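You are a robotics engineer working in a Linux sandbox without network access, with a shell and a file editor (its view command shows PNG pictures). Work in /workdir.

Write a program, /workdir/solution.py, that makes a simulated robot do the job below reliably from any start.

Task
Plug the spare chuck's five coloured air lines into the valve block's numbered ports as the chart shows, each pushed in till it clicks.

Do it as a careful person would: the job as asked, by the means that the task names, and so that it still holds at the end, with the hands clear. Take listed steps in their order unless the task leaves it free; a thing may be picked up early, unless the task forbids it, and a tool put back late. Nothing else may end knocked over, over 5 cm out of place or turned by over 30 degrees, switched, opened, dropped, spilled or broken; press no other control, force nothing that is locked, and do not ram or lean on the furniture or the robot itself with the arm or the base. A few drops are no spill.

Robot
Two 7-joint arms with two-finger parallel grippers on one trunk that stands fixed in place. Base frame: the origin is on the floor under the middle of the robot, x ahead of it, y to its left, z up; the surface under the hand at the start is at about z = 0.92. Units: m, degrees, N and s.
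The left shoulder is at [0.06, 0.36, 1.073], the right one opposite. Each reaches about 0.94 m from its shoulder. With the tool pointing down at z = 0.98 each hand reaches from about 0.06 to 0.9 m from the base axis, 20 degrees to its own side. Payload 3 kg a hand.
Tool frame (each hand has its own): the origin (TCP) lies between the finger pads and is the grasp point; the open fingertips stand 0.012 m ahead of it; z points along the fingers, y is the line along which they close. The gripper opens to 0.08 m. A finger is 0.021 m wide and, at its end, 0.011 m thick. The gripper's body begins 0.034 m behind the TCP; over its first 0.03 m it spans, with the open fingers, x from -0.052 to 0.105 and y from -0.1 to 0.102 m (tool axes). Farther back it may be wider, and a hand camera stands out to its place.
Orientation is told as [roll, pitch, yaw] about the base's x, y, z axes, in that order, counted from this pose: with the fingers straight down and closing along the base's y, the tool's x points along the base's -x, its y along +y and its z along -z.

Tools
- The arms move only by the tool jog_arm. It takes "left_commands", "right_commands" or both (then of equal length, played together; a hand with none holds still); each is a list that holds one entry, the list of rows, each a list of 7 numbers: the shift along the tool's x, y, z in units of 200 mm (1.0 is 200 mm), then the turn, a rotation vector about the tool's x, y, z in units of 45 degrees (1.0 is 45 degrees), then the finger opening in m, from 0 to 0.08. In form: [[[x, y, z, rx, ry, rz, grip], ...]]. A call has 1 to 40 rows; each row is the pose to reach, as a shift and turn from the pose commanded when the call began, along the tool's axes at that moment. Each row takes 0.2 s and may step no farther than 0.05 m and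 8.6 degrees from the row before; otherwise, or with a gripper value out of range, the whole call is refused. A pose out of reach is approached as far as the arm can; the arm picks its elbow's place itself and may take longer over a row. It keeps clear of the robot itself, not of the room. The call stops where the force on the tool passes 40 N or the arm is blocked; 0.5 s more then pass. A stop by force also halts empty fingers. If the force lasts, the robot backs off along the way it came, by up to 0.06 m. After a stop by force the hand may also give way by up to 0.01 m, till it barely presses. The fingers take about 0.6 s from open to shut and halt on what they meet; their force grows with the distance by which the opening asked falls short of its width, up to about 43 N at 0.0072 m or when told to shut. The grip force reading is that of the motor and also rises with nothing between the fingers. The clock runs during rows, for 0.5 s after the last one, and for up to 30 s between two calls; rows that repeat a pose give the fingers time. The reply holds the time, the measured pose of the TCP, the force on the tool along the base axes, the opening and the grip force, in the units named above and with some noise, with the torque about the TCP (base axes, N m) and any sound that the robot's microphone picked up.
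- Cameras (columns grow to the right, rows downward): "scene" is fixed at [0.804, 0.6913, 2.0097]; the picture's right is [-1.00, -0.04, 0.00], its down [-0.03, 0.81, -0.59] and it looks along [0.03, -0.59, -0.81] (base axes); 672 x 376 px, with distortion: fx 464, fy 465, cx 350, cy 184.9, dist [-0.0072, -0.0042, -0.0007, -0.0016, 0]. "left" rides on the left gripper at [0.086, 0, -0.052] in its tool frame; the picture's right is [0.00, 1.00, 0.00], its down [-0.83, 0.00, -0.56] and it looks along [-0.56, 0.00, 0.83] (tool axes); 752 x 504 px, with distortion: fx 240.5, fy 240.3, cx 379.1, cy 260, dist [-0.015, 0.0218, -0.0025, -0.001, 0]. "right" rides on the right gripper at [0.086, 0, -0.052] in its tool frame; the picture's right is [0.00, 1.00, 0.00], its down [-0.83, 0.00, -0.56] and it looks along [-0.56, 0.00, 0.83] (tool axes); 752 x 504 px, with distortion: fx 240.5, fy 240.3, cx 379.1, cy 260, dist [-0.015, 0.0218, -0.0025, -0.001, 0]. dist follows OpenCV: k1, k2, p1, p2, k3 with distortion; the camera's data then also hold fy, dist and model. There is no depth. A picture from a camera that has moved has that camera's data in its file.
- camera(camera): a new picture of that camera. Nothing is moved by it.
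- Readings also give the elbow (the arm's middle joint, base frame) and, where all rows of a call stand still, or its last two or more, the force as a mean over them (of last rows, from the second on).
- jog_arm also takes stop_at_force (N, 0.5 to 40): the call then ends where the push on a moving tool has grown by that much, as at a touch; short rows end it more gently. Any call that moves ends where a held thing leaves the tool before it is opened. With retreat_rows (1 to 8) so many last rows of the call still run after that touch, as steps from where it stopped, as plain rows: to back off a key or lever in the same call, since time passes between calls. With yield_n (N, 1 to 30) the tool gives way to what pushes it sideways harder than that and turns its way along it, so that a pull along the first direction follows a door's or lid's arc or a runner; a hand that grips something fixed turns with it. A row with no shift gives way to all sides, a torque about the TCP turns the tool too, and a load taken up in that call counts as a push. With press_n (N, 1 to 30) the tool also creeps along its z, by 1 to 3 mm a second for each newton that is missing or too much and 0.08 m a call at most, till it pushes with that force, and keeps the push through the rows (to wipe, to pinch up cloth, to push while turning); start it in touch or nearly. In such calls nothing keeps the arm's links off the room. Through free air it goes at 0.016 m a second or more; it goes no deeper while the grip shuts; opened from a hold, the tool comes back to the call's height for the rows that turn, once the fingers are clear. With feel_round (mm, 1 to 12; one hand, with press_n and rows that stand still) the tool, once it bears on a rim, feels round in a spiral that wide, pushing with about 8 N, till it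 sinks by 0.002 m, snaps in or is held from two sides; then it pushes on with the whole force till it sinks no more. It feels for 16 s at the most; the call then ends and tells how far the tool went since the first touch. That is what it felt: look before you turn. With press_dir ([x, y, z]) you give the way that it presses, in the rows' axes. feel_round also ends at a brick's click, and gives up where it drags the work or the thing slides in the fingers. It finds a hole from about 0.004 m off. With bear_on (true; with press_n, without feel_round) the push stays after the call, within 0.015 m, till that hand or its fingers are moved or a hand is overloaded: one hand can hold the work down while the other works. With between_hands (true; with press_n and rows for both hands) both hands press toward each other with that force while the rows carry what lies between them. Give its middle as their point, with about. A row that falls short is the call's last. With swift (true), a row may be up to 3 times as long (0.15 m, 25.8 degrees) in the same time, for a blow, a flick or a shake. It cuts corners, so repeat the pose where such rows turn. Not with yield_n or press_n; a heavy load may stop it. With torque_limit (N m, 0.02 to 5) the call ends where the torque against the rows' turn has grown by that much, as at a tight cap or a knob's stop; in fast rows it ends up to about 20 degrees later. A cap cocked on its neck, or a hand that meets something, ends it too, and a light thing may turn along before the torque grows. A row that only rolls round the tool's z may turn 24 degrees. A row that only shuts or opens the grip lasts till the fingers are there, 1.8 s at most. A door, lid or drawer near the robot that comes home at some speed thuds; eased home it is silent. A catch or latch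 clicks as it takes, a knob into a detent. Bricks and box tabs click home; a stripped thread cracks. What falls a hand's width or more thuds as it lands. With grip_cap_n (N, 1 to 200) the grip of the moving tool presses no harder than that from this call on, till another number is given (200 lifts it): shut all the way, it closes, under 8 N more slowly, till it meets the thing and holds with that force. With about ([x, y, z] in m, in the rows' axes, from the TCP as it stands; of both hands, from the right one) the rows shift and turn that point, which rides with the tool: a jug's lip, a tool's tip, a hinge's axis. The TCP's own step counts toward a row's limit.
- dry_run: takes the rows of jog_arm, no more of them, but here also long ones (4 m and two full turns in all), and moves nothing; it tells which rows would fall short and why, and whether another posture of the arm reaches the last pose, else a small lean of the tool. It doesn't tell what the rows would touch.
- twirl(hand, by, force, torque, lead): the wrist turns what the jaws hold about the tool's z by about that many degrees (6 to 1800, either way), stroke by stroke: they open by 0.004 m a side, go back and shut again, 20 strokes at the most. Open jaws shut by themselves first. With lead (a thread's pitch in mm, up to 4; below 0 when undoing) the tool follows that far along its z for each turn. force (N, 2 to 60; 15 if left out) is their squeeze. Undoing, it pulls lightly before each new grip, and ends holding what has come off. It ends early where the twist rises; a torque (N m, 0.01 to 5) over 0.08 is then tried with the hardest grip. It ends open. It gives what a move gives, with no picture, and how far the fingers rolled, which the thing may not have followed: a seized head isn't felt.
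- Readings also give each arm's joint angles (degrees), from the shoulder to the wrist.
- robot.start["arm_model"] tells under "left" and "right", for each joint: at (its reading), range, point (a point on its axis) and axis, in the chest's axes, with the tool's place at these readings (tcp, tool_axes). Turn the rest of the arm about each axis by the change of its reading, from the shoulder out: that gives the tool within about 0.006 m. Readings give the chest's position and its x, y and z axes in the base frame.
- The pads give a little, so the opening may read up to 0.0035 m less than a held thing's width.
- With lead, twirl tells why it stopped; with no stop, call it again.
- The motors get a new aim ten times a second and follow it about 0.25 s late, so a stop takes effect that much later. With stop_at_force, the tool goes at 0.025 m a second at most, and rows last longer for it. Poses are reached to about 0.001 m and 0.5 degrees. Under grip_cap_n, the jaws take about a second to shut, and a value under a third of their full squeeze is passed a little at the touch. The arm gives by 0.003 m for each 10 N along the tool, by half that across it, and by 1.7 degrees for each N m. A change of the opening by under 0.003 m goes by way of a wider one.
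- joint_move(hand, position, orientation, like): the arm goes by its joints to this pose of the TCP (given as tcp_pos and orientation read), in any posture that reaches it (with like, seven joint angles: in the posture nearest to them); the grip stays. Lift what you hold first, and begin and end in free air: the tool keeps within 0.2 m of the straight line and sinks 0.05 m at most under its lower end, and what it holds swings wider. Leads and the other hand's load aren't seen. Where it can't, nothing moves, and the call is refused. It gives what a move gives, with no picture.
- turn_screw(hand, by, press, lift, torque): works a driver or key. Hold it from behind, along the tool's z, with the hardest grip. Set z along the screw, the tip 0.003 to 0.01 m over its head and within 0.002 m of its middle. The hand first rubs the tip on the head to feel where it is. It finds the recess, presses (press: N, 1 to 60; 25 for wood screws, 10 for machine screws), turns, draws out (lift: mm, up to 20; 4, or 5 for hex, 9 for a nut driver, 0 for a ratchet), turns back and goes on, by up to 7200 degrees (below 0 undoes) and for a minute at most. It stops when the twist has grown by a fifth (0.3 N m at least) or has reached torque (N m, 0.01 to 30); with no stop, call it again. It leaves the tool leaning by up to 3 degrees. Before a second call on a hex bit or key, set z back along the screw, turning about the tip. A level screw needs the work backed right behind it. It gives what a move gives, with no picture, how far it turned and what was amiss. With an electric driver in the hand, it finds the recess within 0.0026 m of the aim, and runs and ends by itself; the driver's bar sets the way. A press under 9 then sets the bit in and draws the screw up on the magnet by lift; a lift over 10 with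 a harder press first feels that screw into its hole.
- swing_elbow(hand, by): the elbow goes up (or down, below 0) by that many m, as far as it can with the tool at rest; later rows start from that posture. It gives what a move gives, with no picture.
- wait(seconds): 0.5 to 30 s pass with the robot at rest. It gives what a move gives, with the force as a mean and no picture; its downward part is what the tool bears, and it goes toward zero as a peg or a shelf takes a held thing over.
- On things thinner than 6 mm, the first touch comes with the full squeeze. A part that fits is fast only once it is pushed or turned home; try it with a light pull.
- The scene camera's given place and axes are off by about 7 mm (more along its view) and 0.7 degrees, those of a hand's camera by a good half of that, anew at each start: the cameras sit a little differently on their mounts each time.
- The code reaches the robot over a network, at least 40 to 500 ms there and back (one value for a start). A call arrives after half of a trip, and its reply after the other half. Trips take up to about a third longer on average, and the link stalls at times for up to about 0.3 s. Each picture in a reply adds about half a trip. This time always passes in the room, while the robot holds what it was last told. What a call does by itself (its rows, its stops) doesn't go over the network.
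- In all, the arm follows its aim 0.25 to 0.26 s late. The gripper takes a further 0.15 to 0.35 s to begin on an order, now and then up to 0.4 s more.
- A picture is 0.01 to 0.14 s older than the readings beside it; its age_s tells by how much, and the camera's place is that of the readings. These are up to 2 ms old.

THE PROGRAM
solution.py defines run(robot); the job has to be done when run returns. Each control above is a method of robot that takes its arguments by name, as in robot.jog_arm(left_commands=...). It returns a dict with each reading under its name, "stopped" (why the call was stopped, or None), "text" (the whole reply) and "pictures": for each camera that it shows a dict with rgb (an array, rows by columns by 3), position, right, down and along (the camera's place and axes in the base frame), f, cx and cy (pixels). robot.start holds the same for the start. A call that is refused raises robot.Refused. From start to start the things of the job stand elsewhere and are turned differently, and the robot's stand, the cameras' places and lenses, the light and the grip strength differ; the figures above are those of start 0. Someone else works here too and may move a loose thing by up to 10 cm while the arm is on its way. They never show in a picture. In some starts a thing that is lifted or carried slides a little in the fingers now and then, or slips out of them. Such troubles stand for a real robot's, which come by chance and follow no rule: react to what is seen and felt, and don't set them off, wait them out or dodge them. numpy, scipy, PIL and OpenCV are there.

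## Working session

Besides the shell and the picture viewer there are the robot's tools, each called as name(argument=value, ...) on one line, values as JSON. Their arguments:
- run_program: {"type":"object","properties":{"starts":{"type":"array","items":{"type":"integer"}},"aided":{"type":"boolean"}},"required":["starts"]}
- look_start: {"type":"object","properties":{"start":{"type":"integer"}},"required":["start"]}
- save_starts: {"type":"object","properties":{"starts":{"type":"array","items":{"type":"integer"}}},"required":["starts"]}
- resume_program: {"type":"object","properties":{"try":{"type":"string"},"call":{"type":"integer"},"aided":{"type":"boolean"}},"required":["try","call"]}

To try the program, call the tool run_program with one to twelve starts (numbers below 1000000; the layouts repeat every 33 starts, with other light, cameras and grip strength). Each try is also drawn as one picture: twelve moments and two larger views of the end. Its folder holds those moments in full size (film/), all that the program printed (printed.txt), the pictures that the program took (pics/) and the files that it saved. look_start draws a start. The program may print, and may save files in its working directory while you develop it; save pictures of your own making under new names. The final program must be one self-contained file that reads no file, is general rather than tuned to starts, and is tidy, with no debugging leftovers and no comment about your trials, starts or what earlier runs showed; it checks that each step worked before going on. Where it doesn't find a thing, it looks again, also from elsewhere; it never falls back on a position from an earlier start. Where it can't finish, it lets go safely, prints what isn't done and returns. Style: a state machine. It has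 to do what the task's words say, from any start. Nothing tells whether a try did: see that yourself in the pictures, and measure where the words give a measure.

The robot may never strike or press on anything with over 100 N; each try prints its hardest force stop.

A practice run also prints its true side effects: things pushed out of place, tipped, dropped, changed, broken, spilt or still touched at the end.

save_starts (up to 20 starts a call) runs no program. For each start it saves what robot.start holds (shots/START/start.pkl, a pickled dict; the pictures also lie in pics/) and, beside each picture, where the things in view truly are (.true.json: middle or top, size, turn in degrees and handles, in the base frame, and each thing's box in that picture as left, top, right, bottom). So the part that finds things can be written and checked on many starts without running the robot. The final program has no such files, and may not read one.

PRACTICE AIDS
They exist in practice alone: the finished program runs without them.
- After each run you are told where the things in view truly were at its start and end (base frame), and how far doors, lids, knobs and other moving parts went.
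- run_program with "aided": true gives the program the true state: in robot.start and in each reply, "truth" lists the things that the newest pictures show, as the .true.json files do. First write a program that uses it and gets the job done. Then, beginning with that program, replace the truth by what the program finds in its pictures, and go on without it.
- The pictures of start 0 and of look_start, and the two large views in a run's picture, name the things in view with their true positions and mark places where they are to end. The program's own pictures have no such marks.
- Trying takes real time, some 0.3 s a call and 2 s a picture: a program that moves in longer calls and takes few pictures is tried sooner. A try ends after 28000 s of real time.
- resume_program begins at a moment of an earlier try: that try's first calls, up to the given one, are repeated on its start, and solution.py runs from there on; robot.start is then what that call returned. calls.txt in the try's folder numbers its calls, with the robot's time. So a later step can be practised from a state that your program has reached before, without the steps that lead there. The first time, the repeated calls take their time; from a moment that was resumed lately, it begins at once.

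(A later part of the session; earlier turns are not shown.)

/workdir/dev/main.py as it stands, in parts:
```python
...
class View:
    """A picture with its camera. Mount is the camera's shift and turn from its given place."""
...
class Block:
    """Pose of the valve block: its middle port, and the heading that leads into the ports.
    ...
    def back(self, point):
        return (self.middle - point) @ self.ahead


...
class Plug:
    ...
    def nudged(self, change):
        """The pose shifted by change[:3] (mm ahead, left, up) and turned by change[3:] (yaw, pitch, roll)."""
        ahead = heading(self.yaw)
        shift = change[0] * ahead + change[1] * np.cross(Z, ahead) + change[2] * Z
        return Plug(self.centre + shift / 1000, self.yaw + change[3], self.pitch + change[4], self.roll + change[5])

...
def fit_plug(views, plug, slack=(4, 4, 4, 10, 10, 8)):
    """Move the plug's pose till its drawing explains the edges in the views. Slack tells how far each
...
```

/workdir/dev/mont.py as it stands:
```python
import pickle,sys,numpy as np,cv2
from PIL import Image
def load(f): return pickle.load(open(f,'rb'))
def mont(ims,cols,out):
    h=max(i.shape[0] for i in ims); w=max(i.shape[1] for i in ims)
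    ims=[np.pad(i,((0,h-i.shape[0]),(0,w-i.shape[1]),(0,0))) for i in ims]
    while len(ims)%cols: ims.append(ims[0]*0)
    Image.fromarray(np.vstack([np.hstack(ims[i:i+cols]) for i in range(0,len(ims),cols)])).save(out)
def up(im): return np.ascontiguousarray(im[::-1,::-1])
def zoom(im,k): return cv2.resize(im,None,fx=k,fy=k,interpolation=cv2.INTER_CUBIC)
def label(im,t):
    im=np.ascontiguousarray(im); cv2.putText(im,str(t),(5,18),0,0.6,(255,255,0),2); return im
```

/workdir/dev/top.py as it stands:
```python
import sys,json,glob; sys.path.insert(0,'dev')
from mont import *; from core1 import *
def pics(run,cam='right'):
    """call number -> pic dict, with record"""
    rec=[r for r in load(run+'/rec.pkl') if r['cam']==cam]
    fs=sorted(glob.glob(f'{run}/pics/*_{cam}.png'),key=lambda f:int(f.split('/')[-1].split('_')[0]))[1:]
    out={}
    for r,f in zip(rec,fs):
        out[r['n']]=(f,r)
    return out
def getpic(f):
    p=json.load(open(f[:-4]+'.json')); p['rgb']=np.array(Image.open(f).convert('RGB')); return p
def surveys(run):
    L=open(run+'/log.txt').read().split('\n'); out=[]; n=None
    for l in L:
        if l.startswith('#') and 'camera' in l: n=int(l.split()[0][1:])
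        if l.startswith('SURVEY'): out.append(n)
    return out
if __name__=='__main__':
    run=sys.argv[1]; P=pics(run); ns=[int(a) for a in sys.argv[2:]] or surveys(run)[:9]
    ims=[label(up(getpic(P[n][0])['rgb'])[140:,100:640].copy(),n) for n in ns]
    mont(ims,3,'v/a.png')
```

```bash
cd /workdir; dev/sh runs/014_start85 83 107 | grep -v "^#[0-9]* t.*gap 0.02[0-9]* [0-9.]* *$"; dev/sh runs/014_start81 249 256
```

```text
#83 t125.0 [0.6406, -0.0097, 0.9627] [-0.1, -6.6, 45.0] F [-9.5, -7.5, 2.2] gap 0.0146 39.6 ['heard: snap'] {'saf': 24}
      moved blue air plug [0.631, -0.018, 0.956] -> [0.645, -0.006, 0.956] -45.0 90
STATE withdraw blue  hold [ 5.6 -0.  -7.5] p0.0 r0.0
STATE survey blue  
SURVEY R(3.84,81,7.0 y-5 p0) Y(-0.21,69,7.0 y22 p0) G(5.88,45,7.0 y-4 p0) B(0.99,11,36.3 y0 p-1) W(2.85,66,7.0 y1 p0) seated []
STATE choose blue  
STATE approach blue  
NOTE fit 1 d [ 0.5  0.9 -0.2] tip d [ 0.6  0.8 -0.2] p -1.2 r -0.2 expl 0.43
STATE take blue  
NOTE grasp grip 0.005 turn 0 lean 7 overlap 0.0 0.7 (0.99,10,36.0 y-0 p-1) err [-1.5  0.4 -0.2] [ 0.6393 -0.0098  0.9636]
#93 t139.2 [0.6392, -0.0092, 0.97] [0.1, -7.1, 45.1] F [-0.9, -0.4, -0.1] gap 0.0216 0.1  {'saf': 8}
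#94 t140.6 [0.6394, -0.0092, 0.963] [0.1, -7.1, 45.1] F [0.7, 0.4, -0.7] gap 0.0216 0.0  {'saf': 8}
#95 t141.9 [0.6398, -0.0103, 0.9632] [0.0, -7.1, 44.9] F [0.0, -2.6, -0.4] gap 0.0144 39.4  
STATE push blue  hold [ 5.9  0.  -7.4] p-0.7 r0.0
#96 t143.2 [0.6401, -0.0103, 0.9634] [0.1, -6.8, 45.1] F [-10.8, -11.4, 1.4] gap 0.0144 40.2  {'saf': 24}
#97 t144.7 [0.6412, -0.0094, 0.963] [0.0, -5.8, 45.0] F [-29.1, -26.0, 6.5] gap 0.0144 40.1  {'saf': 28}
#98 t145.7 [0.6422, -0.0085, 0.9628] [0.0, -5.8, 45.0] F [-0.5, -2.2, 1.8] gap 0.0144 40.0 ['STOP 2 passed its limit at 41 N '] {'saf': 28}
#99 t147.2 [0.6423, -0.0085, 0.963] [0.2, -5.2, 45.0] F [-5.0, -3.5, 1.6] gap 0.0144 40.1 ['STOP 4 '] {'saf': 28}
STATE try_pull blue  hold [ 5.9  0.  -7.4] p-0.7 r0.0
#100 t148.3 [0.6423, -0.0085, 0.963] [0.2, -5.2, 45.0] F [-3.8, -2.6, 2.6] gap 0.0144 39.9  
#101 t150.0 [0.6393, -0.0113, 0.9629] [0.1, -5.5, 45.0] F [8.4, 7.1, 0.9] gap 0.0144 40.3  {'saf': 14}
      moved blue air plug [0.645, -0.006, 0.956] -> [0.642, -0.008, 0.956] -45.0 90
#102 t151.7 [0.6257, -0.0247, 0.9627] [-0.1, -7.0, 45.1] F [-0.8, -0.1, -0.3] gap 0.0144 39.8 ['heard: pop'] {'saf': 22}
      moved blue air plug [0.642, -0.008, 0.956] -> [0.629, -0.022, 0.956] -45.0 92
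NOTE FAULT slide [ 1.4  0.  -2.6  0.   4.9  0. ]
STATE line_up blue  hold [ 7.3  0.  -9.9] p4.1 r0.0
NOTE fit 1 d [-4.  -3.   4.2] tip d [-3.9 -3.   4. ] p 3.6 r 1.7 expl 0.31
#104 t153.4 [0.6293, -0.0207, 0.9593] [-0.1, -6.9, 45.1] F [0.3, -1.1, -0.1] gap 0.0144 39.5  {'saf': 10}
      moved blue air plug [0.628, -0.022, 0.956] -> [0.632, -0.018, 0.952] -45.0 92
NOTE FAULT half -0.009
#105 t155.0 [0.6329, -0.0178, 0.9598] [0.0, -6.1, 45.2] F [-3.5, -3.2, 0.1] gap 0.0144 39.8 ['STOP 5 '] {'saf': 24}
      moved blue air plug [0.632, -0.018, 0.952] -> [0.636, -0.015, 0.953] -45.0 91
STATE withdraw blue  hold [ 2.4  0.  -5.7] p3.6 r1.7
      moved blue air plug [0.636, -0.015, 0.953] -> [0.626, -0.012, 0.927] -28.0 90
#249 t341.9 [0.7245, -0.0166, 0.9629] [0.5, -4.8, 45.0] F [-6.0, -3.8, 2.2] gap 0.0148 33.3 ['STOP 4 '] {'saf': 28}
STATE try_pull white  hold [ 5.9 -0.  -7.3] p3.5 r0.0
#250 t342.9 [0.7245, -0.0166, 0.9629] [0.5, -4.8, 45.0] F [-5.6, -3.9, 2.5] gap 0.0148 33.5  
#251 t344.7 [0.7216, -0.0194, 0.9626] [0.4, -5.3, 45.0] F [8.4, 6.7, 0.1] gap 0.0148 32.8  {'saf': 14}
      moved white air plug [0.726, -0.016, 0.956] -> [0.723, -0.018, 0.956] -45.0 90
#252 t346.5 [0.7076, -0.0335, 0.9605] [0.2, -6.9, 44.9] F [0.6, 0.3, 0.3] gap 0.0148 33.3 ['heard: pop'] {'saf': 22}
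      moved white air plug [0.723, -0.018, 0.956] -> [0.709, -0.032, 0.954] -45.0 92
NOTE FAULT slide [-3.8  0.   0.4  0.   4.1  0. ]
STATE line_up white  hold [ 2.1  0.  -6.9] p7.6 r0.0
NOTE fit 1 d [-2.5 -1.9  1.2] tip d [-2.3 -1.8 -1.2] p 1.4 r 0.0 expl 0.46
#254 t348.3 [0.7135, -0.0265, 0.9601] [-0.2, -7.1, 45.0] F [0.0, 0.3, 0.2] gap 0.0148 33.3  {'saf': 10}
      moved white air plug [0.709, -0.032, 0.954] -> [0.715, -0.025, 0.953] -45.0 92
STATE push white  hold [-1.   0.  -5.7] p1.4 r0.0
#255 t350.3 [0.7243, -0.0169, 0.9624] [0.0, -6.4, 45.1] F [-4.4, -0.9, 0.5] gap 0.0148 32.9 ['heard: snap', 'STOP 7 '] {'saf': 24}
      moved white air plug [0.715, -0.025, 0.953] -> [0.725, -0.016, 0.955] -45.0 92
STATE try_pull white  hold [-1.   0.  -5.7] p1.4 r0.0
#256 t351.3 [0.7243, -0.0169, 0.9624] [0.0, -6.4, 45.1] F [-4.7, -0.7, 0.2] gap 0.0148 33.0  
```

```bash
cd /workdir; cat > dev/t20.py <<'EOF'
import sys,glob,pickle; sys.path.insert(0,'dev')
from top import pics,getpic
from main import *
chart=dict(blue=1,yellow=2,green=3,white=4,red=5); E=[]
for run in sorted(glob.glob('runs/01[1-4]_*')):
    P=pics(run); cal=pickle.load(open(run+'/cal.pkl','rb')); b=Block(cal['middle'],cal['yaw'])
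    ns=sorted(P)[-2:]; views=[View(getpic(P[n][0]),cal['mount']) for n in ns]; out=[]
    for c,k in chart.items():
        seat=b.seat(k)
        s,e=max((fit_plug(views,seat.nudged([0,0,0,0,0,roll]),(4,1,1,2,2,15)) for roll in (0,30)),key=lambda f:f[1])
        t=[t for t in P[ns[-1]][1]['truth'] if t['name']==c+' air plug'][0]
        E.append((b.back(s.centre)*1000,b.back(np.array(t['centre']))*1000,e,k))
        out.append(f'{E[-1][0]:5.1f}/{E[-1][1]:4.1f} {e:.2f}')
    if max(x[0] for x in E[-5:])>11.5 or min(x[2] for x in E[-5:])<0.12: print(run,' | '.join(out))
E=np.array(E); ok=E[:,1]<12
for k in range(1,6):
    m=ok&(E[:,3]==k); print(k,E[m,0].mean().round(2),E[m,0].std().round(2),E[m,0].min().round(1),E[m,0].max().round(1),E[m,2].min().round(2))
EOF
python dev/t20.py; dev/lg runs/014_start85 220 | grep -B5 -A1 "first touch" | cut -c1-200
```

```text
runs/011_start0  11.4/10.8 0.43 |  11.0/10.8 0.41 |  10.6/10.1 0.33 |  11.6/10.1 0.34 |  10.4/10.0 0.45
runs/011_start9  11.2/10.1 0.42 |  11.0/11.3 0.36 |  11.1/10.5 0.26 |  11.8/10.7 0.31 |  10.9/11.0 0.45
runs/012_start38  11.5/10.2 0.43 |  10.2/ 9.5 0.36 |  10.5/ 8.8 0.26 |  11.1/ 9.5 0.30 |  10.2/ 9.5 0.43
runs/012_start55  12.2/10.7 0.45 |  10.9/10.5 0.38 |  11.3/10.4 0.27 |  11.6/10.3 0.29 |  10.9/10.1 0.44
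runs/012_start60  11.5/10.9 0.45 |  10.4/ 9.8 0.41 |  10.6/ 9.7 0.29 |  11.5/ 9.6 0.36 |  10.6/10.5 0.45
runs/013_start80  11.2/ 9.7 0.41 |  11.0/10.5 0.40 |  10.8/ 9.8 0.31 |  11.6/ 9.9 0.33 |  10.8/10.0 0.42
runs/013_start84  13.0/11.6 0.45 |  11.0/ 9.7 0.40 |  11.0/10.0 0.32 |  11.6/10.9 0.34 |  10.6/11.1 0.45
runs/013_start89  11.4/10.1 0.43 |  11.0/11.1 0.43 |  10.7/10.2 0.29 |  11.7/10.2 0.30 |  10.5/10.3 0.44
runs/013_start94  11.2/ 9.3 0.44 |  10.9/ 9.4 0.43 |  10.7/ 9.5 0.33 |  11.7/ 9.6 0.37 |  11.1/10.7 0.44
runs/014_start74  10.8/10.4 0.43 |  10.6/10.4 0.43 |  10.4/10.4 0.32 |  11.7/11.0 0.39 |  14.3/13.8 0.45
runs/014_start81  11.3/10.5 0.47 |  11.2/10.5 0.43 |  11.0/11.1 0.36 |  11.7/11.1 0.38 |  10.5/11.1 0.45
runs/014_start85  11.3/10.0 0.43 |  10.7/10.1 0.43 |  10.5/ 8.8 0.32 |  11.7/ 9.6 0.33 |  10.7/ 9.7 0.45
runs/014_start92  10.8/ 9.1 0.45 |  10.5/ 9.9 0.42 |  10.9/10.0 0.29 |  11.8/10.2 0.37 |  10.8/10.3 0.45
runs/014_start96  10.8/ 9.9 0.45 |  10.4/10.9 0.41 |  15.0/14.9 0.30 |  10.9/ 9.9 0.35 |   9.7/ 9.9 0.44
1 11.15 0.54 10.3 13.0 0.41
2 10.63 0.4 9.7 11.2 0.36
3 10.6 0.34 9.9 11.3 0.26
4 11.32 0.35 10.7 11.8 0.29
5 10.34 0.42 9.6 11.1 0.42
STATE carry red  hold [ 5.6 -0.  -8. ] p0.0 r0.0
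STATE line_up red  hold [ 5.6 -0.  -8. ] p0.0 r0.0
NOTE fit 1 d [-0.7  0.5  2.1] tip d [-0.7  0.4  3. ] p 2.2 r 2.5 expl 0.27
STATE push red  hold [ 5.5  0.  -5.9] p2.2 r2.5
#229 t343.7 jog_ r [0.7389, -0.1264, 0.9614] [0.0, -7.0, 45.3] F [-1.7, -0.2, 1.5] T [-0.01, -0.01, 0.01] gap 0.0146 40.3 j4 90.0 ['STOP 5 
#230 t347.4 jog_ r [0.7476, -0.1177, 0.9632] [-0.2, -5.2, 44.9] F [-5.4, -0.6, 1.2] T [0.01, -0.02, 0.0] gap 0.0146 40.4 j4 84.5 ['the right tool went since the first touch: [0.0086, 0.0087, 0.0018]',
STATE try_pull red  hold [ 5.5  0.  -5.9] p2.2 r2.5
--
STATE carry green  hold [ 6.  -0.  -8.5] p0.0 r0.0
STATE line_up green  hold [ 6.  -0.  -8.5] p0.0 r0.0
NOTE fit 1 d [-0.5  0.3  1.6] tip d [-0.4  0.2  2.7] p 2.7 r 0.8 expl 0.23
STATE push green  hold [ 5.9  0.  -7. ] p2.7 r0.8
#251 t382.3 jog_ r [0.6845, -0.0733, 0.9617] [-0.1, -6.4, 45.5] F [-4.8, -3.5, 0.8] T [-0.01, 0.01, 0.05] gap 0.0145 39.9 j4 98.5 ['STOP 5 
#252 t387.6 jog_ r [0.6939, -0.0642, 0.9645] [0.0, -5.4, 44.9] F [-6.1, -2.3, -0.5] T [0.03, -0.02, 0.01] gap 0.0145 40.0 j4 94.0 ['the right tool went since the first touch: [0.0095, 0.009, 0.003]', 
STATE try_pull green  hold [ 5.9  0.  -7. ] p2.7 r0.8
```

```bash
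cd /workdir && cat dev/main.py | head -520
```

```text
"""Plug the spare chuck's five air lines into the valve block, as the chart shows.

The left hand's camera reads the chart. The right hand measures the block, then takes the plugs one
by one from the bench and pushes each into its port till it clicks. A plug that lies where another
line is going to hang is first laid aside. Lengths are in m, angles in degrees.
"""
from collections import Counter, namedtuple
from itertools import product

import cv2
import numpy as np
from scipy.optimize import least_squares, linear_sum_assignment
from scipy.spatial.transform import Rotation as Rot

X, Y, Z = np.eye(3)
TOOL_DOWN = np.diag([-1.0, 1.0, -1.0])

# The valve block.
BENCH_Z = 0.92
PORT_PITCH, PORT_HEIGHT = 0.038, 0.036
BUTTON_HEIGHT, BUTTON_SETBACK = 0.077, 0.029
CHUCK_CORNER = (-0.194, 0.022, 0.062)  # of the chuck that is bolted down beside it, as in Block.at

# A plug, along its axis from its middle: ferrule, six-sided sleeve, nipple.
SLEEVE_REAR, SLEEVE_FRONT, PLUG_END = -0.0134, 0.0098, 0.023
SLEEVE_RADIUS, LYING_HEIGHT = 0.0079, 0.007
SEAT = 0.010  # from the block's face to the middle of a plug that is home
HUES = {"red": 2, "yellow": 48, "green": 135, "blue": 220}
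COLOURS = (*HUES, "white")

# The digits 1 to 5, each as one line through points (x, y) of a 9 by 18 field.
DIGIT_STROKES = ((2, 3, 5, 0, 5, 18),
                 (0, 4, 1, 1, 4, 0, 7, 1, 8, 5, 1, 15, 0, 18, 8, 18),
                 (0, 4, 1, 1, 4, 0, 7, 1, 8, 5, 5, 8, 8, 11, 8, 16, 4, 18, 1, 17, 0, 14),
                 (7, 18, 7, 0, 0, 13, 9, 13),
                 (8, 0, 1, 0, 1, 8, 5, 6, 8, 8, 8, 16, 4, 18, 1, 17, 0, 14))

# Handling.
PLUGGING_GRIP = 0.005  # how far behind the plug's middle the pads take it
REAR_GRIPS = (0.016, 0.026, 0.036)  # the same, to draw a plug out of a tight place
OPENING = 0.022
LEAN = 7
OVER_BENCH, OVER_LOOSE, OVER_SEATED = 0.021, 0.036, 0.062  # heights at which a carried plug clears these
STAND_OFF = 0.008  # from the face to the nipple before the push
LEFT_HAND_REST = np.array([0.38, 0.42, 1.3])


def unit(v):
    return v / np.linalg.norm(v)


def heading(yaw):
    return np.array([np.cos(np.radians(yaw)), np.sin(np.radians(yaw)), 0.0])


def wrap(angle):
    return (angle + 180) % 360 - 180


def tool_rot(yaw, lean=0.0, roll=0.0):
    """Tool axes with the fingers down, closing across the heading and leaning toward it."""
    return Rot.from_euler("xyz", [roll, -lean, yaw], degrees=True).as_matrix() @ TOOL_DOWN


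def between(a, b, t):
    """The pose that lies the share t of the way from pose a to pose b."""
    turn = Rot.from_matrix(a[1].T @ b[1]).as_rotvec()
    return a[0] + t * (b[0] - a[0]), a[1] @ Rot.from_rotvec(t * turn).as_matrix()


def grid(centre, across, down, width, height, step):
    u = np.arange(-round(width / 2 / step), round(width / 2 / step) + 1) * step
    v = np.arange(-round(height / 2 / step), round(height / 2 / step) + 1) * step
    return centre + u[None, :, None] * across + v[:, None, None] * down


# ---------------------------------------------------------------------------------------------
# Cameras and the valve block


class View:
    """A picture with its camera. Mount is the camera's shift and turn from its given place."""

    def __init__(self, picture, mount=np.zeros(6)):
        self.rgb = np.asarray(picture["rgb"], np.float32)
        self.focal = np.array([picture["f"], picture.get("fy", picture["f"])])
        self.middle = np.array([picture["cx"], picture["cy"]])
        self.dist = np.array(picture.get("dist", np.zeros(5)), float)
        self.given_pos = np.array(picture["position"], float)
        self.given_rot = Rot.from_matrix(np.array([picture[k] for k in ("right", "down", "along")]).T).as_matrix()
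        self.correct(mount)

    def correct(self, mount):
        self.pos = self.given_pos + self.given_rot @ mount[:3]
        self.rot = self.given_rot @ Rot.from_rotvec(mount[3:]).as_matrix()

    def project(self, points):
        q = (np.asarray(points, float) - self.pos) @ self.rot
        depth = np.maximum(q[..., 2], 1e-3)
        x, y = np.clip(q[..., 0] / depth, -3, 3), np.clip(q[..., 1] / depth, -3, 3)
        k1, k2, p1, p2, k3 = self.dist
        r2 = x * x + y * y
        gain = 1 + r2 * (k1 + r2 * (k2 + r2 * k3))
        u = x * gain + 2 * p1 * x * y + p2 * (r2 + 2 * x * x)
        v = y * gain + p1 * (r2 + 2 * y * y) + 2 * p2 * x * y
        return np.stack([u, v], -1) * self.focal + self.middle

    def sample(self, points, image=None):
        uv = self.project(points).astype(np.float32)
        return cv2.remap(self.rgb if image is None else image, uv[..., 0], uv[..., 1], cv2.INTER_LINEAR)


class Block:
    """Pose of the valve block: its middle port, and the heading that leads into the ports.
    These are numbered from the left."""

    def __init__(self, middle, yaw):
        self.middle, self.yaw = np.array(middle, float), yaw
        self.ahead = heading(yaw)
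        self.right = np.cross(self.ahead, Z)
        self.bench = self.middle[2] - PORT_HEIGHT

    def port(self, number):
        return self.middle + (number - 3) * PORT_PITCH * self.right

    def seat(self, number):
        """Pose of a plug that is home in this port."""
        return Plug(self.port(number) - SEAT * self.ahead, self.yaw)

    def at(self, side, back, up):
        """The point so far right of the middle port, before the face and over the bench."""
        return self.middle + side * self.right - back * self.ahead + (up - PORT_HEIGHT) * Z

    def side(self, point):
        return (point - self.middle) @ self.right

    def back(self, point):
        return (self.middle - point) @ self.ahead


def spot_block(views):
    """Rough pose of the block from the row of five orange buttons on its top, or None."""
    points = grid(np.array([0.6, -0.1, BENCH_Z + BUTTON_HEIGHT]), X, Y, 0.9, 1.2, 0.0015)
    ring = (np.abs(np.hypot(*np.mgrid[-5:6, -5:6]) - 4.3) < 0.6).astype(np.uint8)
    rows = []
    for view in views:
        r, g, b = cv2.split(cv2.GaussianBlur(view.rgb, (0, 0), 0.7))
        orange = cv2.GaussianBlur(view.sample(points, r - b - np.abs(g - 0.6 * b - 0.4 * r)), (0, 0), 1.0)
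        dot = orange - 0.5 * (cv2.dilate(orange, ring) + cv2.filter2D(orange, -1, ring / ring.sum()))
        peak = (dot == cv2.dilate(dot, np.ones((7, 7), np.uint8))) & (dot > 6)
        dots, strength = points[peak], dot[peak]
        apart = np.linalg.norm(dots[:, None] - dots[None], axis=2)
        for first, last in zip(*np.nonzero(np.triu(np.abs(apart - 4 * PORT_PITCH) < 0.008))):
            miss = np.linalg.norm(np.linspace(dots[first], dots[last], 5)[:, None] - dots[None], axis=2)
            if miss.min(1).max() < 0.004:
                row = miss.argmin(1)
                rows.append((strength[row].min(), dots[row].mean(0), unit(np.cross(Z, dots[last] - dots[first]))))
    if not rows:
        return None
    _, centre, ahead = max(rows, key=lambda row: row[0])
    ahead = ahead * np.sign(ahead @ centre)
    middle = centre - BUTTON_SETBACK * ahead + (PORT_HEIGHT - BUTTON_HEIGHT) * Z
    return Block(middle, np.degrees(np.arctan2(ahead[1], ahead[0])))


def see_ports(view, block, slack):
    """Sights (view, port number, pixel) of the open ports' rings, within slack of their expected places."""
    step, size = 0.00025, 0.022
    radius = np.linalg.norm(grid(np.zeros(3), X, Y, size, size, step), axis=2)
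    brass, shade = (cv2.GaussianBlur(np.float32(np.select([radius < 0.006, radius < 0.0085], levels[:2], levels[2])), (0, 0), 2)
                    for levels in ((0.0, 1.0, 0.0), (0.15, 0.7, 1.0)))
    sights = []
    for number in range(1, 6):
        points = grid(block.port(number), block.right, -Z, size + 2 * slack, size + 2 * slack, step)
        r, g, b = cv2.split(view.sample(points))
        score = (cv2.matchTemplate((r + g) / 2 - b, brass, cv2.TM_CCOEFF_NORMED)
                 + cv2.matchTemplate(g, shade, cv2.TM_CCOEFF_NORMED)) / 2
        row, column = np.unravel_index(score.argmax(), score.shape)
        if score.max() > 0.8 and 0 < min(row, column) and max(row, column) < len(score) - 1:
            right, down = (step * (index - (len(score) - 1) / 2 + 0.5 * (a - c) / (a - 2 * top + c)) for index, (a, top, c)
                           in ((column, score[row, column - 1:column + 2]), (row, score[row - 1:row + 2, column])))
            sights.append((view, number, view.project(block.port(number) + right * block.right - down * Z)))
    return sights


def fit_block(sights, block, mount):
    """Fit the block's pose and the camera's mount to the sights. Also returns the block's uncertainty."""
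    views = {view for view, _, _ in sights}

    def misfit(x):
        trial = Block(x[6:9], np.degrees(x[9]))
        for view in views:
            view.correct(x[:6])
        pixels = [(view.project(trial.port(number)) - pixel) / 0.2 for view, number, pixel in sights]
        return np.concatenate(pixels + [x[:3] / 0.004, x[3:6] / 0.008, [(trial.bench - BENCH_Z) / 0.01]])

    start = np.r_[mount, block.middle, np.radians(block.yaw)]
    fit = least_squares(misfit, start, x_scale=0.001, loss="soft_l1", f_scale=2)
    spread = np.sqrt(np.abs(np.diag(np.linalg.pinv(fit.jac.T @ fit.jac))[6:9]).max())
    return Block(fit.x[6:9], np.degrees(fit.x[9])), fit.x[:6], spread * max(1.0, np.sqrt(np.mean(fit.fun ** 2)))


# ---------------------------------------------------------------------------------------------
# Colours and the chart


def colour_map(view, block, colour):
    """How much each pixel looks like the colour (0 to 1), with the bench taken as dark grey."""
    bench = view.sample(grid(block.at(-0.05, 0.07, 0), block.right, block.ahead, 0.4, 0.12, 0.005))
    bench = bench[bench.sum(2) > 0]
    grey = np.median(bench if len(bench) > 50 else view.rgb.reshape(-1, 3), 0)
    hue, saturation, value = cv2.split(cv2.cvtColor(cv2.GaussianBlur(view.rgb, (0, 0), 0.8) / grey, cv2.COLOR_RGB2HSV))
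    if colour == "white":
        return np.clip(value - 1, 0, 1) * np.clip((0.45 - saturation) / 0.15, 0, 1)
    hue_fits = np.clip((32 - np.abs(wrap(hue - HUES[colour]))) / 12, 0, 1)
    return hue_fits * np.clip((saturation - 0.25) / 0.3, 0, 1) * np.clip(value / 0.4, 0, 1)


def find_swatches(view, block, colour):
    """Solid bars of the colour, each as its middle and its long side in pixels."""
    mask = np.uint8(colour_map(view, block, colour) > 0.5)
    bars = []
    for outline in cv2.findContours(mask, cv2.RETR_EXTERNAL, cv2.CHAIN_APPROX_NONE)[0]:
        m = cv2.moments(outline)
        if m["m00"] > 100 and m["m00"] > 0.85 * cv2.contourArea(cv2.convexHull(outline)):
            spreads, axes = np.linalg.eigh(np.array([[m["mu20"], m["mu11"]], [m["mu11"], m["mu02"]]]) / m["m00"])
            if 2 < np.sqrt(spreads[1] / spreads[0]) < 8:
                bars.append((np.array([m["m10"], m["m01"]]) / m["m00"], np.sqrt(12 * spreads[1]) * axes[:, 1]))
    return bars


def digit_scores(view, middle, along, down):
    """How well the digits 1 to 5 match the print on the left of a swatch; down is one row's step."""
    cell = np.float32(middle + grid(np.zeros(3), X, Y, 48, 48, 1)[..., :2] @ [along / 96, down / 32] - 0.77 * along)
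    ink = -cv2.remap(view.rgb[..., 1], cell[..., 0], cell[..., 1], cv2.INTER_LINEAR)
    scores = []
    for strokes in DIGIT_STROKES:
        glyph = cv2.polylines(np.zeros((120, 90), np.uint8), [np.int32(np.reshape(strokes, (-1, 2)) * 5 + [22, 15])], False, 255, 16)
        glyph = cv2.GaussianBlur(np.float32(glyph), (0, 0), 4)
        scores.append(max(cv2.matchTemplate(ink, cv2.resize(glyph, size), cv2.TM_CCOEFF_NORMED).max()
                          for size in product((18, 21, 24), (26, 29))))
    return scores


def read_chart(view, block):
    """The port number for each colour, or None. The four hued swatches must stand in one column,
    in the rows that their digits name; white has the row that is left."""
    upward = unit(np.subtract(*view.project(view.pos + view.rot[:, 2] + np.outer([0.01, 0], Z))))
    for bars in product(*(find_swatches(view, block, colour) for colour in HUES)):
        middles, sides = (np.array(part) for part in zip(*bars))
        lengths = np.linalg.norm(sides, axis=1)
        column = middles[(middles @ upward).argmin()] - middles[(middles @ upward).argmax()]
        if lengths.max() > 1.6 * lengths.min() or not 0.4 < np.linalg.norm(column) / lengths.mean() < 2:
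            continue
        sides *= np.sign(sides @ [column[1], -column[0]])[:, None]
        for rows_apart in (4, 3):
            scores = np.array([digit_scores(view, middle, side, column / rows_apart * np.linalg.norm(side) / lengths.mean())
                               for middle, side in zip(middles, sides)])
            numbers = linear_sum_assignment(scores, maximize=True)[1] + 1
            (step, _), off_line = np.polyfit(numbers, middles, 1, full=True)[:2]
            in_rows = step @ column > 0 and np.sqrt(off_line.sum()) < 0.35 * np.linalg.norm(step)
            if in_rows and scores[range(4), numbers - 1].min() > 0.5:
                return dict(zip(COLOURS, [*map(int, numbers), 15 - int(numbers.sum())]))
    return None


# ---------------------------------------------------------------------------------------------
# Plugs


class Plug:
    """Pose of a plug: its middle, and its axes (x toward the nipple, z through a flat of the sleeve)."""

    def __init__(self, centre, yaw, pitch=0.0, roll=0.0):
        self.centre, self.yaw, self.pitch, self.roll = np.array(centre, float), yaw, pitch, roll
        self.rot = Rot.from_euler("xyz", [roll, -pitch, yaw], degrees=True).as_matrix()
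        self.axis = self.rot[:, 0]
        self.tip = self.centre + PLUG_END * self.axis

    def nudged(self, change):
        """The pose shifted by change[:3] (mm ahead, left, up) and turned by change[3:] (yaw, pitch, roll)."""
        ahead = heading(self.yaw)
        shift = change[0] * ahead + change[1] * np.cross(Z, ahead) + change[2] * Z
        return Plug(self.centre + shift / 1000, self.yaw + change[3], self.pitch + change[4], self.roll + change[5])

    def resting_height(self):
        """Height of its middle when, pitched as it is, it just touches the bench."""
        rise, run = self.axis[2], np.cos(np.radians(self.pitch))
        return max(LYING_HEIGHT * run - min(SLEEVE_REAR * rise, SLEEVE_FRONT * rise), 0.003 * run + PLUG_END * abs(rise))

    def ring(self, along, radius, corners):
        angle = np.arange(corners) * 2 * np.pi / corners
        return self.centre + np.c_[np.full(corners, along), radius * np.cos(angle), radius * np.sin(angle)] @ self.rot.T

    def draw(self, view, pixels, blur):
        """Soft masks of the sleeve's faces, the ferrule and the nipple over the given pixels."""
        def fill(outline):
            edge = np.roll(outline, -1, 0) - outline
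            normal = edge[:, ::-1] * [1, -1] / np.maximum(np.linalg.norm(edge, axis=1), 1e-6)[:, None]
            depth = np.float32((outline * normal).sum(1))[:, None] - np.float32(normal) @ pixels.reshape(2, -1)
            return 0.5 + 0.5 * np.tanh(depth.min(0) / (2 * blur)).reshape(pixels.shape[1:])

        def hull(*rings):
            outline = view.project(np.vstack(rings))
            return fill(outline[cv2.convexHull(np.float32(outline), returnPoints=False)[:, 0]])

        rear, front = (view.project(self.ring(along, SLEEVE_RADIUS, 6)) for along in (SLEEVE_REAR, SLEEVE_FRONT))
        sides = [np.array([rear[k], rear[k - 1], front[k - 1], front[k]]) for k in range(6)]
        faces = np.array([fill(outline) for outline in sides + [rear, front[::-1]]])
        near = hull(self.ring(SLEEVE_REAR, 0.005, 10), self.ring(-PLUG_END, 0.0035, 10))
        far = hull(self.ring(SLEEVE_FRONT, 0.003, 10), self.ring(PLUG_END, 0.003, 10))
        if self.axis @ (view.pos - self.centre) > 0:
            near, far = far, near
        return np.dstack([*(faces * (1 - near)), near, far * (1 - faces.sum(0))])


def edges_round(view, plug, blur, detail):
    """The patch of the view round a plug: its pixels, which of them count, and their edges. None if out of view."""
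    outline = view.project(np.vstack([plug.ring(along, SLEEVE_RADIUS + 0.004, 12)
                                      for along in (SLEEVE_REAR - 0.003, SLEEVE_FRONT + 0.003)]))
    low, high = outline.min(0).astype(int) - 6, outline.max(0).astype(int) + 7
    if (low < 0).any() or (high > view.rgb.shape[1::-1]).any():
        return None
    inside = cv2.fillConvexPoly(np.zeros((high - low)[::-1], np.uint8), cv2.convexHull(np.int32(outline - low)), 1) > 0
    patch = np.sqrt(view.rgb[low[1]:high[1], low[0]:high[0]])
    patch = cv2.GaussianBlur(patch - 0.6 * patch.mean(2, keepdims=True), (0, 0), blur)
    edges = (patch - cv2.blur(patch, detail))[inside]
    pixels = np.float32(np.meshgrid(np.arange(low[0], high[0]), np.arange(low[1], high[1])))
    return view, pixels, inside, edges / (np.linalg.norm(edges) + 1e-6)


def fit_plug(views, plug, slack=(4, 4, 4, 10, 10, 8)):
    """Move the plug's pose till its drawing explains the edges in the views. Slack tells how far each
    number of Plug.nudged may plausibly change. Returns the pose and the share that it explains."""
    slack = np.array(slack, float)
    for blur, detail in ((1.2, (21, 21)), (0.5, (9, 9))):
        patches = list(filter(None, (edges_round(view, plug, blur, detail) for view in views)))
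        if not patches:
            return plug, 0.0

        def misfit(x):
            trial, parts = plug.nudged(x * slack), []
            for view, pixels, inside, edges in patches:
                masks = trial.draw(view, pixels, blur)
                basis = (masks - cv2.blur(masks, detail))[inside].astype(float)
                shades = np.linalg.solve(basis.T @ basis + 0.3 * np.eye(basis.shape[1]), basis.T @ edges)
                parts.append((edges - basis @ shades).ravel())
            return np.concatenate(parts + [0.04 * x])

        x = np.zeros(6)
        rest = misfit(x)
        for _ in range(12):
            slope = np.array([(misfit(x + 0.01 * e) - rest) / 0.01 for e in np.eye(6)])
            step = np.linalg.solve(slope @ slope.T, -slope @ rest)
            step, rest = min([(0 * step, rest)] + [(g * step, misfit(x + g * step)) for g in (1.0, 2.5)],
                             key=lambda option: option[1] @ option[1])
            x = x + step
            if np.abs(step).max() < 0.01:
                break
        plug = plug.nudged(x * slack)
    return plug, 1 - rest[:-6] @ rest[:-6] / len(patches)


def plug_likeness(views, maps, poses):
    """For poses (rows of x, y, z, yaw, pitch): colour on the sleeve and on the line behind it, none round about."""
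    sleeve = (-11, -6, -2, 3, 8)
    marks = [(1.0, [(x, y, z) for x in sleeve for y, z in ((-6, 2), (0, 7), (6, 2))]),
             (0.25, [(x, 0, 0) for x in (-26, -29, -32)]),
             (-0.7, [(x, y, 0) for x in sleeve for y in (-12, 12)]),
             (-0.3, [(14, -4, 7), (14, 0, 7), (14, 4, 7), (26, 0, 7), (32, 0, 3)]),
             (-0.2, [(-18, -6, 5), (-18, 6, 5), (-24, -6, 3), (-24, 6, 3)])]
    weights = np.concatenate([np.full(len(places), weight / len(places)) for weight, places in marks])
    turns = Rot.from_euler("yz", np.c_[-poses[:, 4], poses[:, 3]], degrees=True).as_matrix()
    points = poses[:, None, :3] + np.concatenate([places for _, places in marks]) / 1000 @ turns.transpose(0, 2, 1)
    return np.mean([view.sample(points, shown) @ weights for view, shown in zip(views, maps)], 0)


def find_plug(views, block, colour):
    """Search the space before the block for the plug of this colour. Returns its pose or None."""
    maps = [colour_map(view, block, colour) for view in views]
    planes = np.array([grid(block.at(0.03, 0.125, up), block.right, block.ahead, 0.5, 0.24, 0.002)
                       for up in (0.011, 0.02, 0.03, 0.04)])
    coloured = [np.min([view.sample(plane, shown) for view, shown in zip(views, maps)], 0) for plane in planes]
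    thick = np.array([cv2.blur(layer, (5, 5)) - cv2.blur(layer, (15, 15)) for layer in coloured])
    seeds = np.repeat(planes.reshape(-1, 3)[np.argsort(thick, None)[-400:]] - 0.004 * Z, 12, 0)
    chance = np.random.default_rng(0)
    poses = np.c_[seeds, block.yaw + chance.normal(0, 70, len(seeds)), np.zeros(len(seeds))]
    for spread in (1.0, 0.8, 0.6, 0.4, 0.3, 0.2, 0.1):
        poses += spread * chance.normal(size=poses.shape) * [0.003, 0.003, 0.003, 12, 8]
        poses[:, 2] = np.maximum(poses[:, 2], block.bench + LYING_HEIGHT)
        scores = plug_likeness(views, maps, poses) - 0.002 * np.abs(poses[:, 4])
        poses = np.repeat(poses[np.argsort(-scores)[:40]], 30, 0)
    if scores.max() < 0.6:
        return None
    plug, explained = fit_plug(views, Plug(poses[0, :3], *poses[0, 3:]))
    return plug if explained > 0.2 else None


def looks_like(view, block, colour, plug):
    """Whether the view shows the colour all along the top of the sleeve."""
    top = plug.centre + np.outer(np.linspace(-0.01, 0.006, 9), plug.axis) + 0.006 * Z
    return view.sample(top[None], colour_map(view, block, colour)).mean() > 0.5


# ---------------------------------------------------------------------------------------------
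# The hand, and room for it

Grasp = namedtuple("Grasp", "pos yaw lean opening grip")


class Hand:
    """One arm, moved by absolute poses (position, axes) of its TCP."""

    def __init__(self, robot, side):
        self.robot, self.side, self.reply = robot, side, robot.start
        self.shoulder = np.add(robot.start["arm_model"][side]["point"][0], robot.start["chest position"])
        self.opening = 0.08
        self.mount = np.zeros(6)
        self.aim, self.readings = self.pose(), 1
        self.clicked = False

    def read(self, name):
        return np.array(self.reply[f"{self.side}_{name}"])

    def pose(self):
        return self.read("tcp_pos"), Rot.from_euler("xyz", self.read("orientation"), degrees=True).as_matrix() @ TOOL_DOWN

    def look(self):
        return View(self.robot.camera(camera=self.side)["pictures"][self.side], self.mount)

    def leans(self, stations, wanted=LEAN):
        """The leans with which the arm, neither folded nor stretched to its limit, reaches every
        (position, yaw). Those nearest to the wanted lean come first."""
        def excess(lean):
            spans = []
            for pos, yaw in stations:
                fingers = tool_rot(yaw, lean)[:, 2]
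                wrist = pos - 0.207 * fingers - self.shoulder
                along = wrist @ fingers
                spans.append(np.hypot(np.linalg.norm(wrist - along * fingers) - 0.088, along))
            return max(0.0, 0.226 - min(spans), max(spans) - 0.70)

        excesses = {lean: excess(lean) for lean in sorted(range(-15, 24, 2), key=lambda lean: abs(lean - wanted))}
        return [lean for lean, over in excesses.items() if over == min(excesses.values())]

    def move(self, *path, opening=None, step=0.03, **options):
        """Go through the poses in straight lines. Returns whether the last one was reached unhindered."""
        self.opening = self.opening if opening is None else opening
        poses = [self.aim]
        for goal in path:
            start = poses[-1]
            turn = np.degrees(Rot.from_matrix(start[1].T @ goal[1]).magnitude())
            count = int(max(np.linalg.norm(goal[0] - start[0]) / step, turn / 8)) + 1
            poses += [between(start, goal, (k + 1) / count) for k in range(count)]
        poses = poses[1:] + poses[-1:]
        for first in range(0, len(poses), 40):
            (origin, axes), part = self.aim, poses[first:first + 40]
            rows = [np.r_[axes.T @ (pos - origin) / 0.2, Rot.from_matrix(axes.T @ rot).as_rotvec(degrees=True) / 45,
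                          self.opening].tolist() for pos, rot in part]
            self.reply = self.robot.jog_arm(**{f"{self.side}_commands": [rows]}, **options)
            self.clicked |= any(sound in line for line in self.reply["text"].splitlines()
                                if line.startswith("heard") for sound in ("snap", "click"))
            self.aim = part[-1]
            if self.reply["stopped"] or "press_n" in options:
                self.aim, self.readings = self.pose(), 1
                return False
        # Rows count from the commanded pose, which a stop changes; free moves show where it lies.
        if path and np.linalg.norm(self.read("wrist_force")) < 3:
            short = np.linalg.norm(self.pose()[0] - self.aim[0]) > 0.008
            self.readings = 1 if short else min(self.readings + 1, 10)
            self.aim = between(self.aim, self.pose(), 1 / self.readings)
            return not short
        return True

    def shift(self, by, **options):
        return self.move((self.aim[0] + by, self.aim[1]), **options)


def rod(start, end, radius):
    points = np.linspace(start, end, int(np.linalg.norm(end - start) / 0.004) + 2)
    return np.c_[points, np.full(len(points), radius)]


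def obstacles(block, ports, plugs):
    """Balls (x, y, z, radius) along the block, the chuck beside it, the plugs in these ports with their
    hanging lines, and these loose plugs. A hanging line gives way a little, so its radius is below zero."""
    parts = [rod(block.at(-0.1, back, up), block.at(0.1, back, up), 0.002)
             for back, up in ((0, 0.01), (0, 0.035), (0, 0.06), (-0.021, 0.078))]
    corner = block.at(*CHUCK_CORNER)
    parts += [rod(corner, corner + 0.07 * way, 0.003) for way in (block.ahead, -block.right)]
    for number in ports:
        parts += [rod(block.port(number) - near * block.ahead, block.port(number) - far * block.ahead, radius)
                  for near, far, radius in ((0, 0.017, 0.008), (0.017, 0.038, 0.005), (0.038, 0.09, -0.005))]
    for plug in plugs:
        parts += [rod(plug.centre + near * plug.axis, plug.centre + far * plug.axis, radius)
                  for near, far, radius in ((SLEEVE_FRONT, SLEEVE_REAR, 0.008), (SLEEVE_REAR, -0.06, 0.003))]
    return np.vstack(parts)


def overlap(grasp, balls, margin=0.0):
    """How deep the hand, widened by the margin, would reach into the obstacles at this grasp."""
    x, y, z = ((balls[:, :3] - grasp.pos) @ tool_rot(grasp.yaw, grasp.lean)).T
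    fingers = grasp.opening / 2 + np.interp(-z, [-0.012, 0.006, 0.02], [0.011, 0.014, 0.026])
    gaps = [np.maximum(np.maximum(np.abs(x - middle) - depth, np.abs(y) - width) - margin, z - end)
            for middle, depth, width, end in ((0, 0.0105, fingers, 0.012), (0, 0.03, 0.102, -0.034), (-0.03, 0.022, 0.04, -0.046))]
    return max(0.0, (balls[:, 3] - np.min(gaps, 0)).max())


def height_over(level, lean):
    """Height of the TCP at which the fingertips just clear this level."""
    return level + 0.0015 + 0.012 * np.cos(np.radians(lean)) + 0.0105 * abs(np.sin(np.radians(lean)))


def grasp_of(plug, block, grip, lean, turn=0):
    """The grasp with the pads so far behind the plug's middle and the fingertips just over its underside."""
    point = plug.centre - grip * plug.axis
    height = height_over(max(point[2] - LYING_HEIGHT, block.bench), lean)
    fingers = tool_rot(plug.yaw + turn, lean)[:, 2]
    opening = (OPENING if grip < PLUG_END else OPENING - 0.006) + 0.0003 * max(0, abs(turn) - 5)
    return Grasp(point + (height - point[2]) / fingers[2] * fingers, plug.yaw + turn, lean, opening, grip)
```

```bash
cd /workdir && wc -l dev/main.py && cat dev/hook.py dev/fault.py
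```

```text
913 dev/main.py


# ---- dev hook
import pickle as _pk
np.set_printoptions(suppress=True,precision=4,linewidth=220)
_LOG=open('log.txt','w')
def LOG(*a): print(*a,file=_LOG,flush=True)
class Spy:
    def __init__(s,r):
        s.r=r; s.start=r.start; s.Refused=r.Refused; s.n=0; s.truth={}; s.last=dict(r.start); s.rec=[]; s.note(r.start)
    def note(s,rep):
        for t in rep.get('truth',[]):
            old=s.truth.get(t['name'])
            if old and 'line' not in t['name'] and (np.linalg.norm(np.subtract(old['centre'],t['centre']))>0.0025):
                LOG('      moved',t['name'],old['centre'],'->',t['centre'],t.get('yaw'),t.get('tilt'))
            s.truth[t['name']]=t
    def __getattr__(s,name):
        def call(**kw):
            rep=getattr(s.r,name)(**kw); s.n+=1
            if name=='camera':
                LOG(f'#{s.n} camera',kw['camera'])
                s.rec.append(dict(n=s.n,cam=kw['camera'],truth=rep.get('truth'),last={k:v for k,v in s.last.items() if k not in('pictures','truth','arm_model','text')}))
                _pk.dump(s.rec,open('rec.pkl','wb'))
            elif name=='dry_run': LOG(f'#{s.n} dry',rep['text'])
            else:
                s.last=rep
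                h='left' if 'left_commands' in kw or kw.get('hand')=='left' else 'right'
                extra=[l for l in rep['text'].split('\n') if not l.startswith(('t:','stops so far','left_','right_','chest','right joints','left joints'))]
                LOG(f'#{s.n} t{rep["t"]}',name[:4],h[0],rep[h+'_tcp_pos'],rep[h+'_orientation'],'F',rep[h+'_wrist_force'],'T',rep[h+'_wrist_torque'],'gap',rep[h+'_finger_gap'],rep[h+'_finger_force'],'j4',rep[h+'_joint angles'][3],[e[:110] for e in extra if e] or '',{k:v for k,v in kw.items() if 'commands' not in k} or '')
            s.note(rep)
            return rep
        return call
_run=run
def run(robot):
    global SPY
    SPY=Spy(robot)
    _run(SPY)

def _rel(j,p): 
    b=j.block
    return f"({(b.side(p.centre)/PORT_PITCH+3):.2f},{b.back(p.centre)*1000:.0f},{(p.centre[2]-b.bench)*1000:.1f} y{wrap(p.yaw-b.yaw):.0f} p{p.pitch:.0f})"
def _err(c,p):
    t=SPY.truth.get(c+' air plug')
    return '' if t is None else str(np.round((p.centre-np.array(t['centre']))*1000,1))
def _wrapstate(name):
    f=getattr(Job,name)
    def g(s):
        LOG('STATE',name,s.colour or '', 'spot '+_rel(s,s.spot) if s.spot and name in('approach','lay_down') else '', 'hold %s p%.1f r%.1f'%(np.round(s.hold.centre*1000,1),s.hold.pitch,s.hold.roll) if s.hold else '')
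        if name=='take':
            gr=s.grasp; LOG('NOTE grasp grip',gr.grip,'turn %.0f'%(gr.yaw-s.loose[s.colour].yaw),'lean',gr.lean,'overlap %.1f %.1f'%(1000*overlap(gr,s.balls(s.colour)),1000*overlap(gr,s.balls(s.colour),0.003)),_rel(s,s.loose[s.colour]),'err',_err(s.colour,s.loose[s.colour]),gr.pos)
        r=f(s)
        if name=='survey':
            LOG('SURVEY',' '.join(c[0].upper()+_rel(s,p) for c,p in s.loose.items()),'seated',sorted(s.seated))
            LOG('   errs',' '.join(c[0].upper()+_err(c,p) for c,p in s.loose.items()))
        if name=='measure_block':
            _pk.dump(dict(middle=s.block.middle,yaw=s.block.yaw,mount=s.hand.mount),open('cal.pkl','wb'))
            LOG('NOTE block',s.block.middle,round(s.block.yaw,2))
        if name=='consult_chart': LOG('NOTE chart',s.chart)
        return r
    g.__name__=name
    setattr(Job,name,g)
for _n in 'find_block measure_block consult_chart survey choose approach take carry line_up push try_pull put_back lay_down withdraw inspect finish let_go'.split():
    if hasattr(Job,_n): _wrapstate(_n)
_fit=fit_plug
def fit_plug(views,plug,*a,**k):
    r=_fit(views,plug,*a,**k)
    if a: LOG('NOTE fit',len(views),'d',np.round((r[0].centre-plug.centre)*1000,1),'tip d',np.round((r[0].tip-plug.tip)*1000,1),'p %.1f r %.1f'%(r[0].pitch,r[0].roll),'expl %.2f'%r[1])
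    return r

# ---- fault injection
import random as _rd
_R=_rd.Random(); _LEFT=dict(drop=2,slide=2,half=3); _J=[None]
_bring=Job.bring
def bring(s,pos):
    _J[0]=s; s.leg=0
    try: return _bring(s,pos)
    finally: _J[0]=None
Job.bring=bring
_ga=Spy.__getattr__
def _getattr(s,name):
    call=_ga(s,name)
    if name!='jog_arm': return call
    def jog(**kw):
        j=_J[0]
        if j is not None:
            j.leg+=1
            rows=kw['right_commands'][0]
            if _LEFT['drop'] and j.leg in(1,2) and _R.random()<(0.1,0.35)[j.leg-1]:
                _LEFT['drop']-=1; k=_R.randint(1,len(rows)); LOG('NOTE FAULT drop',j.colour,'leg',j.leg,k,len(rows))
                call(**dict(kw,right_commands=[rows[:k]]))
                call(right_commands=[[[0]*6+[0.018]]*2]); rep=call(right_commands=[[[0]*7]*2])
                return dict(rep,stopped='the held thing left the tool')
        return call(**kw)
    return jog
Spy.__getattr__=_getattr
_lu=Job.line_up
def line_up(s):
    if _LEFT['slide'] and _R.random()<0.35:
        _LEFT['slide']-=1; d=[_R.uniform(-4,4),0,_R.uniform(-3,3),0,_R.uniform(-8,8),0]; LOG('NOTE FAULT slide',np.round(d,1))
        s.hold=s.hold.nudged(d)
    return _lu(s)
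Job.line_up=line_up

_push=Job.push
def push(s):
    if _LEFT['half'] and _R.random()<0.5:
        _LEFT['half']-=1; d=_R.choice([-0.002,-0.004,-0.006,-0.009,-0.017]); LOG('NOTE FAULT half',d)
        s.aim_nipple(d,24); return s.withdraw
    return _push(s)
Job.push=push
```

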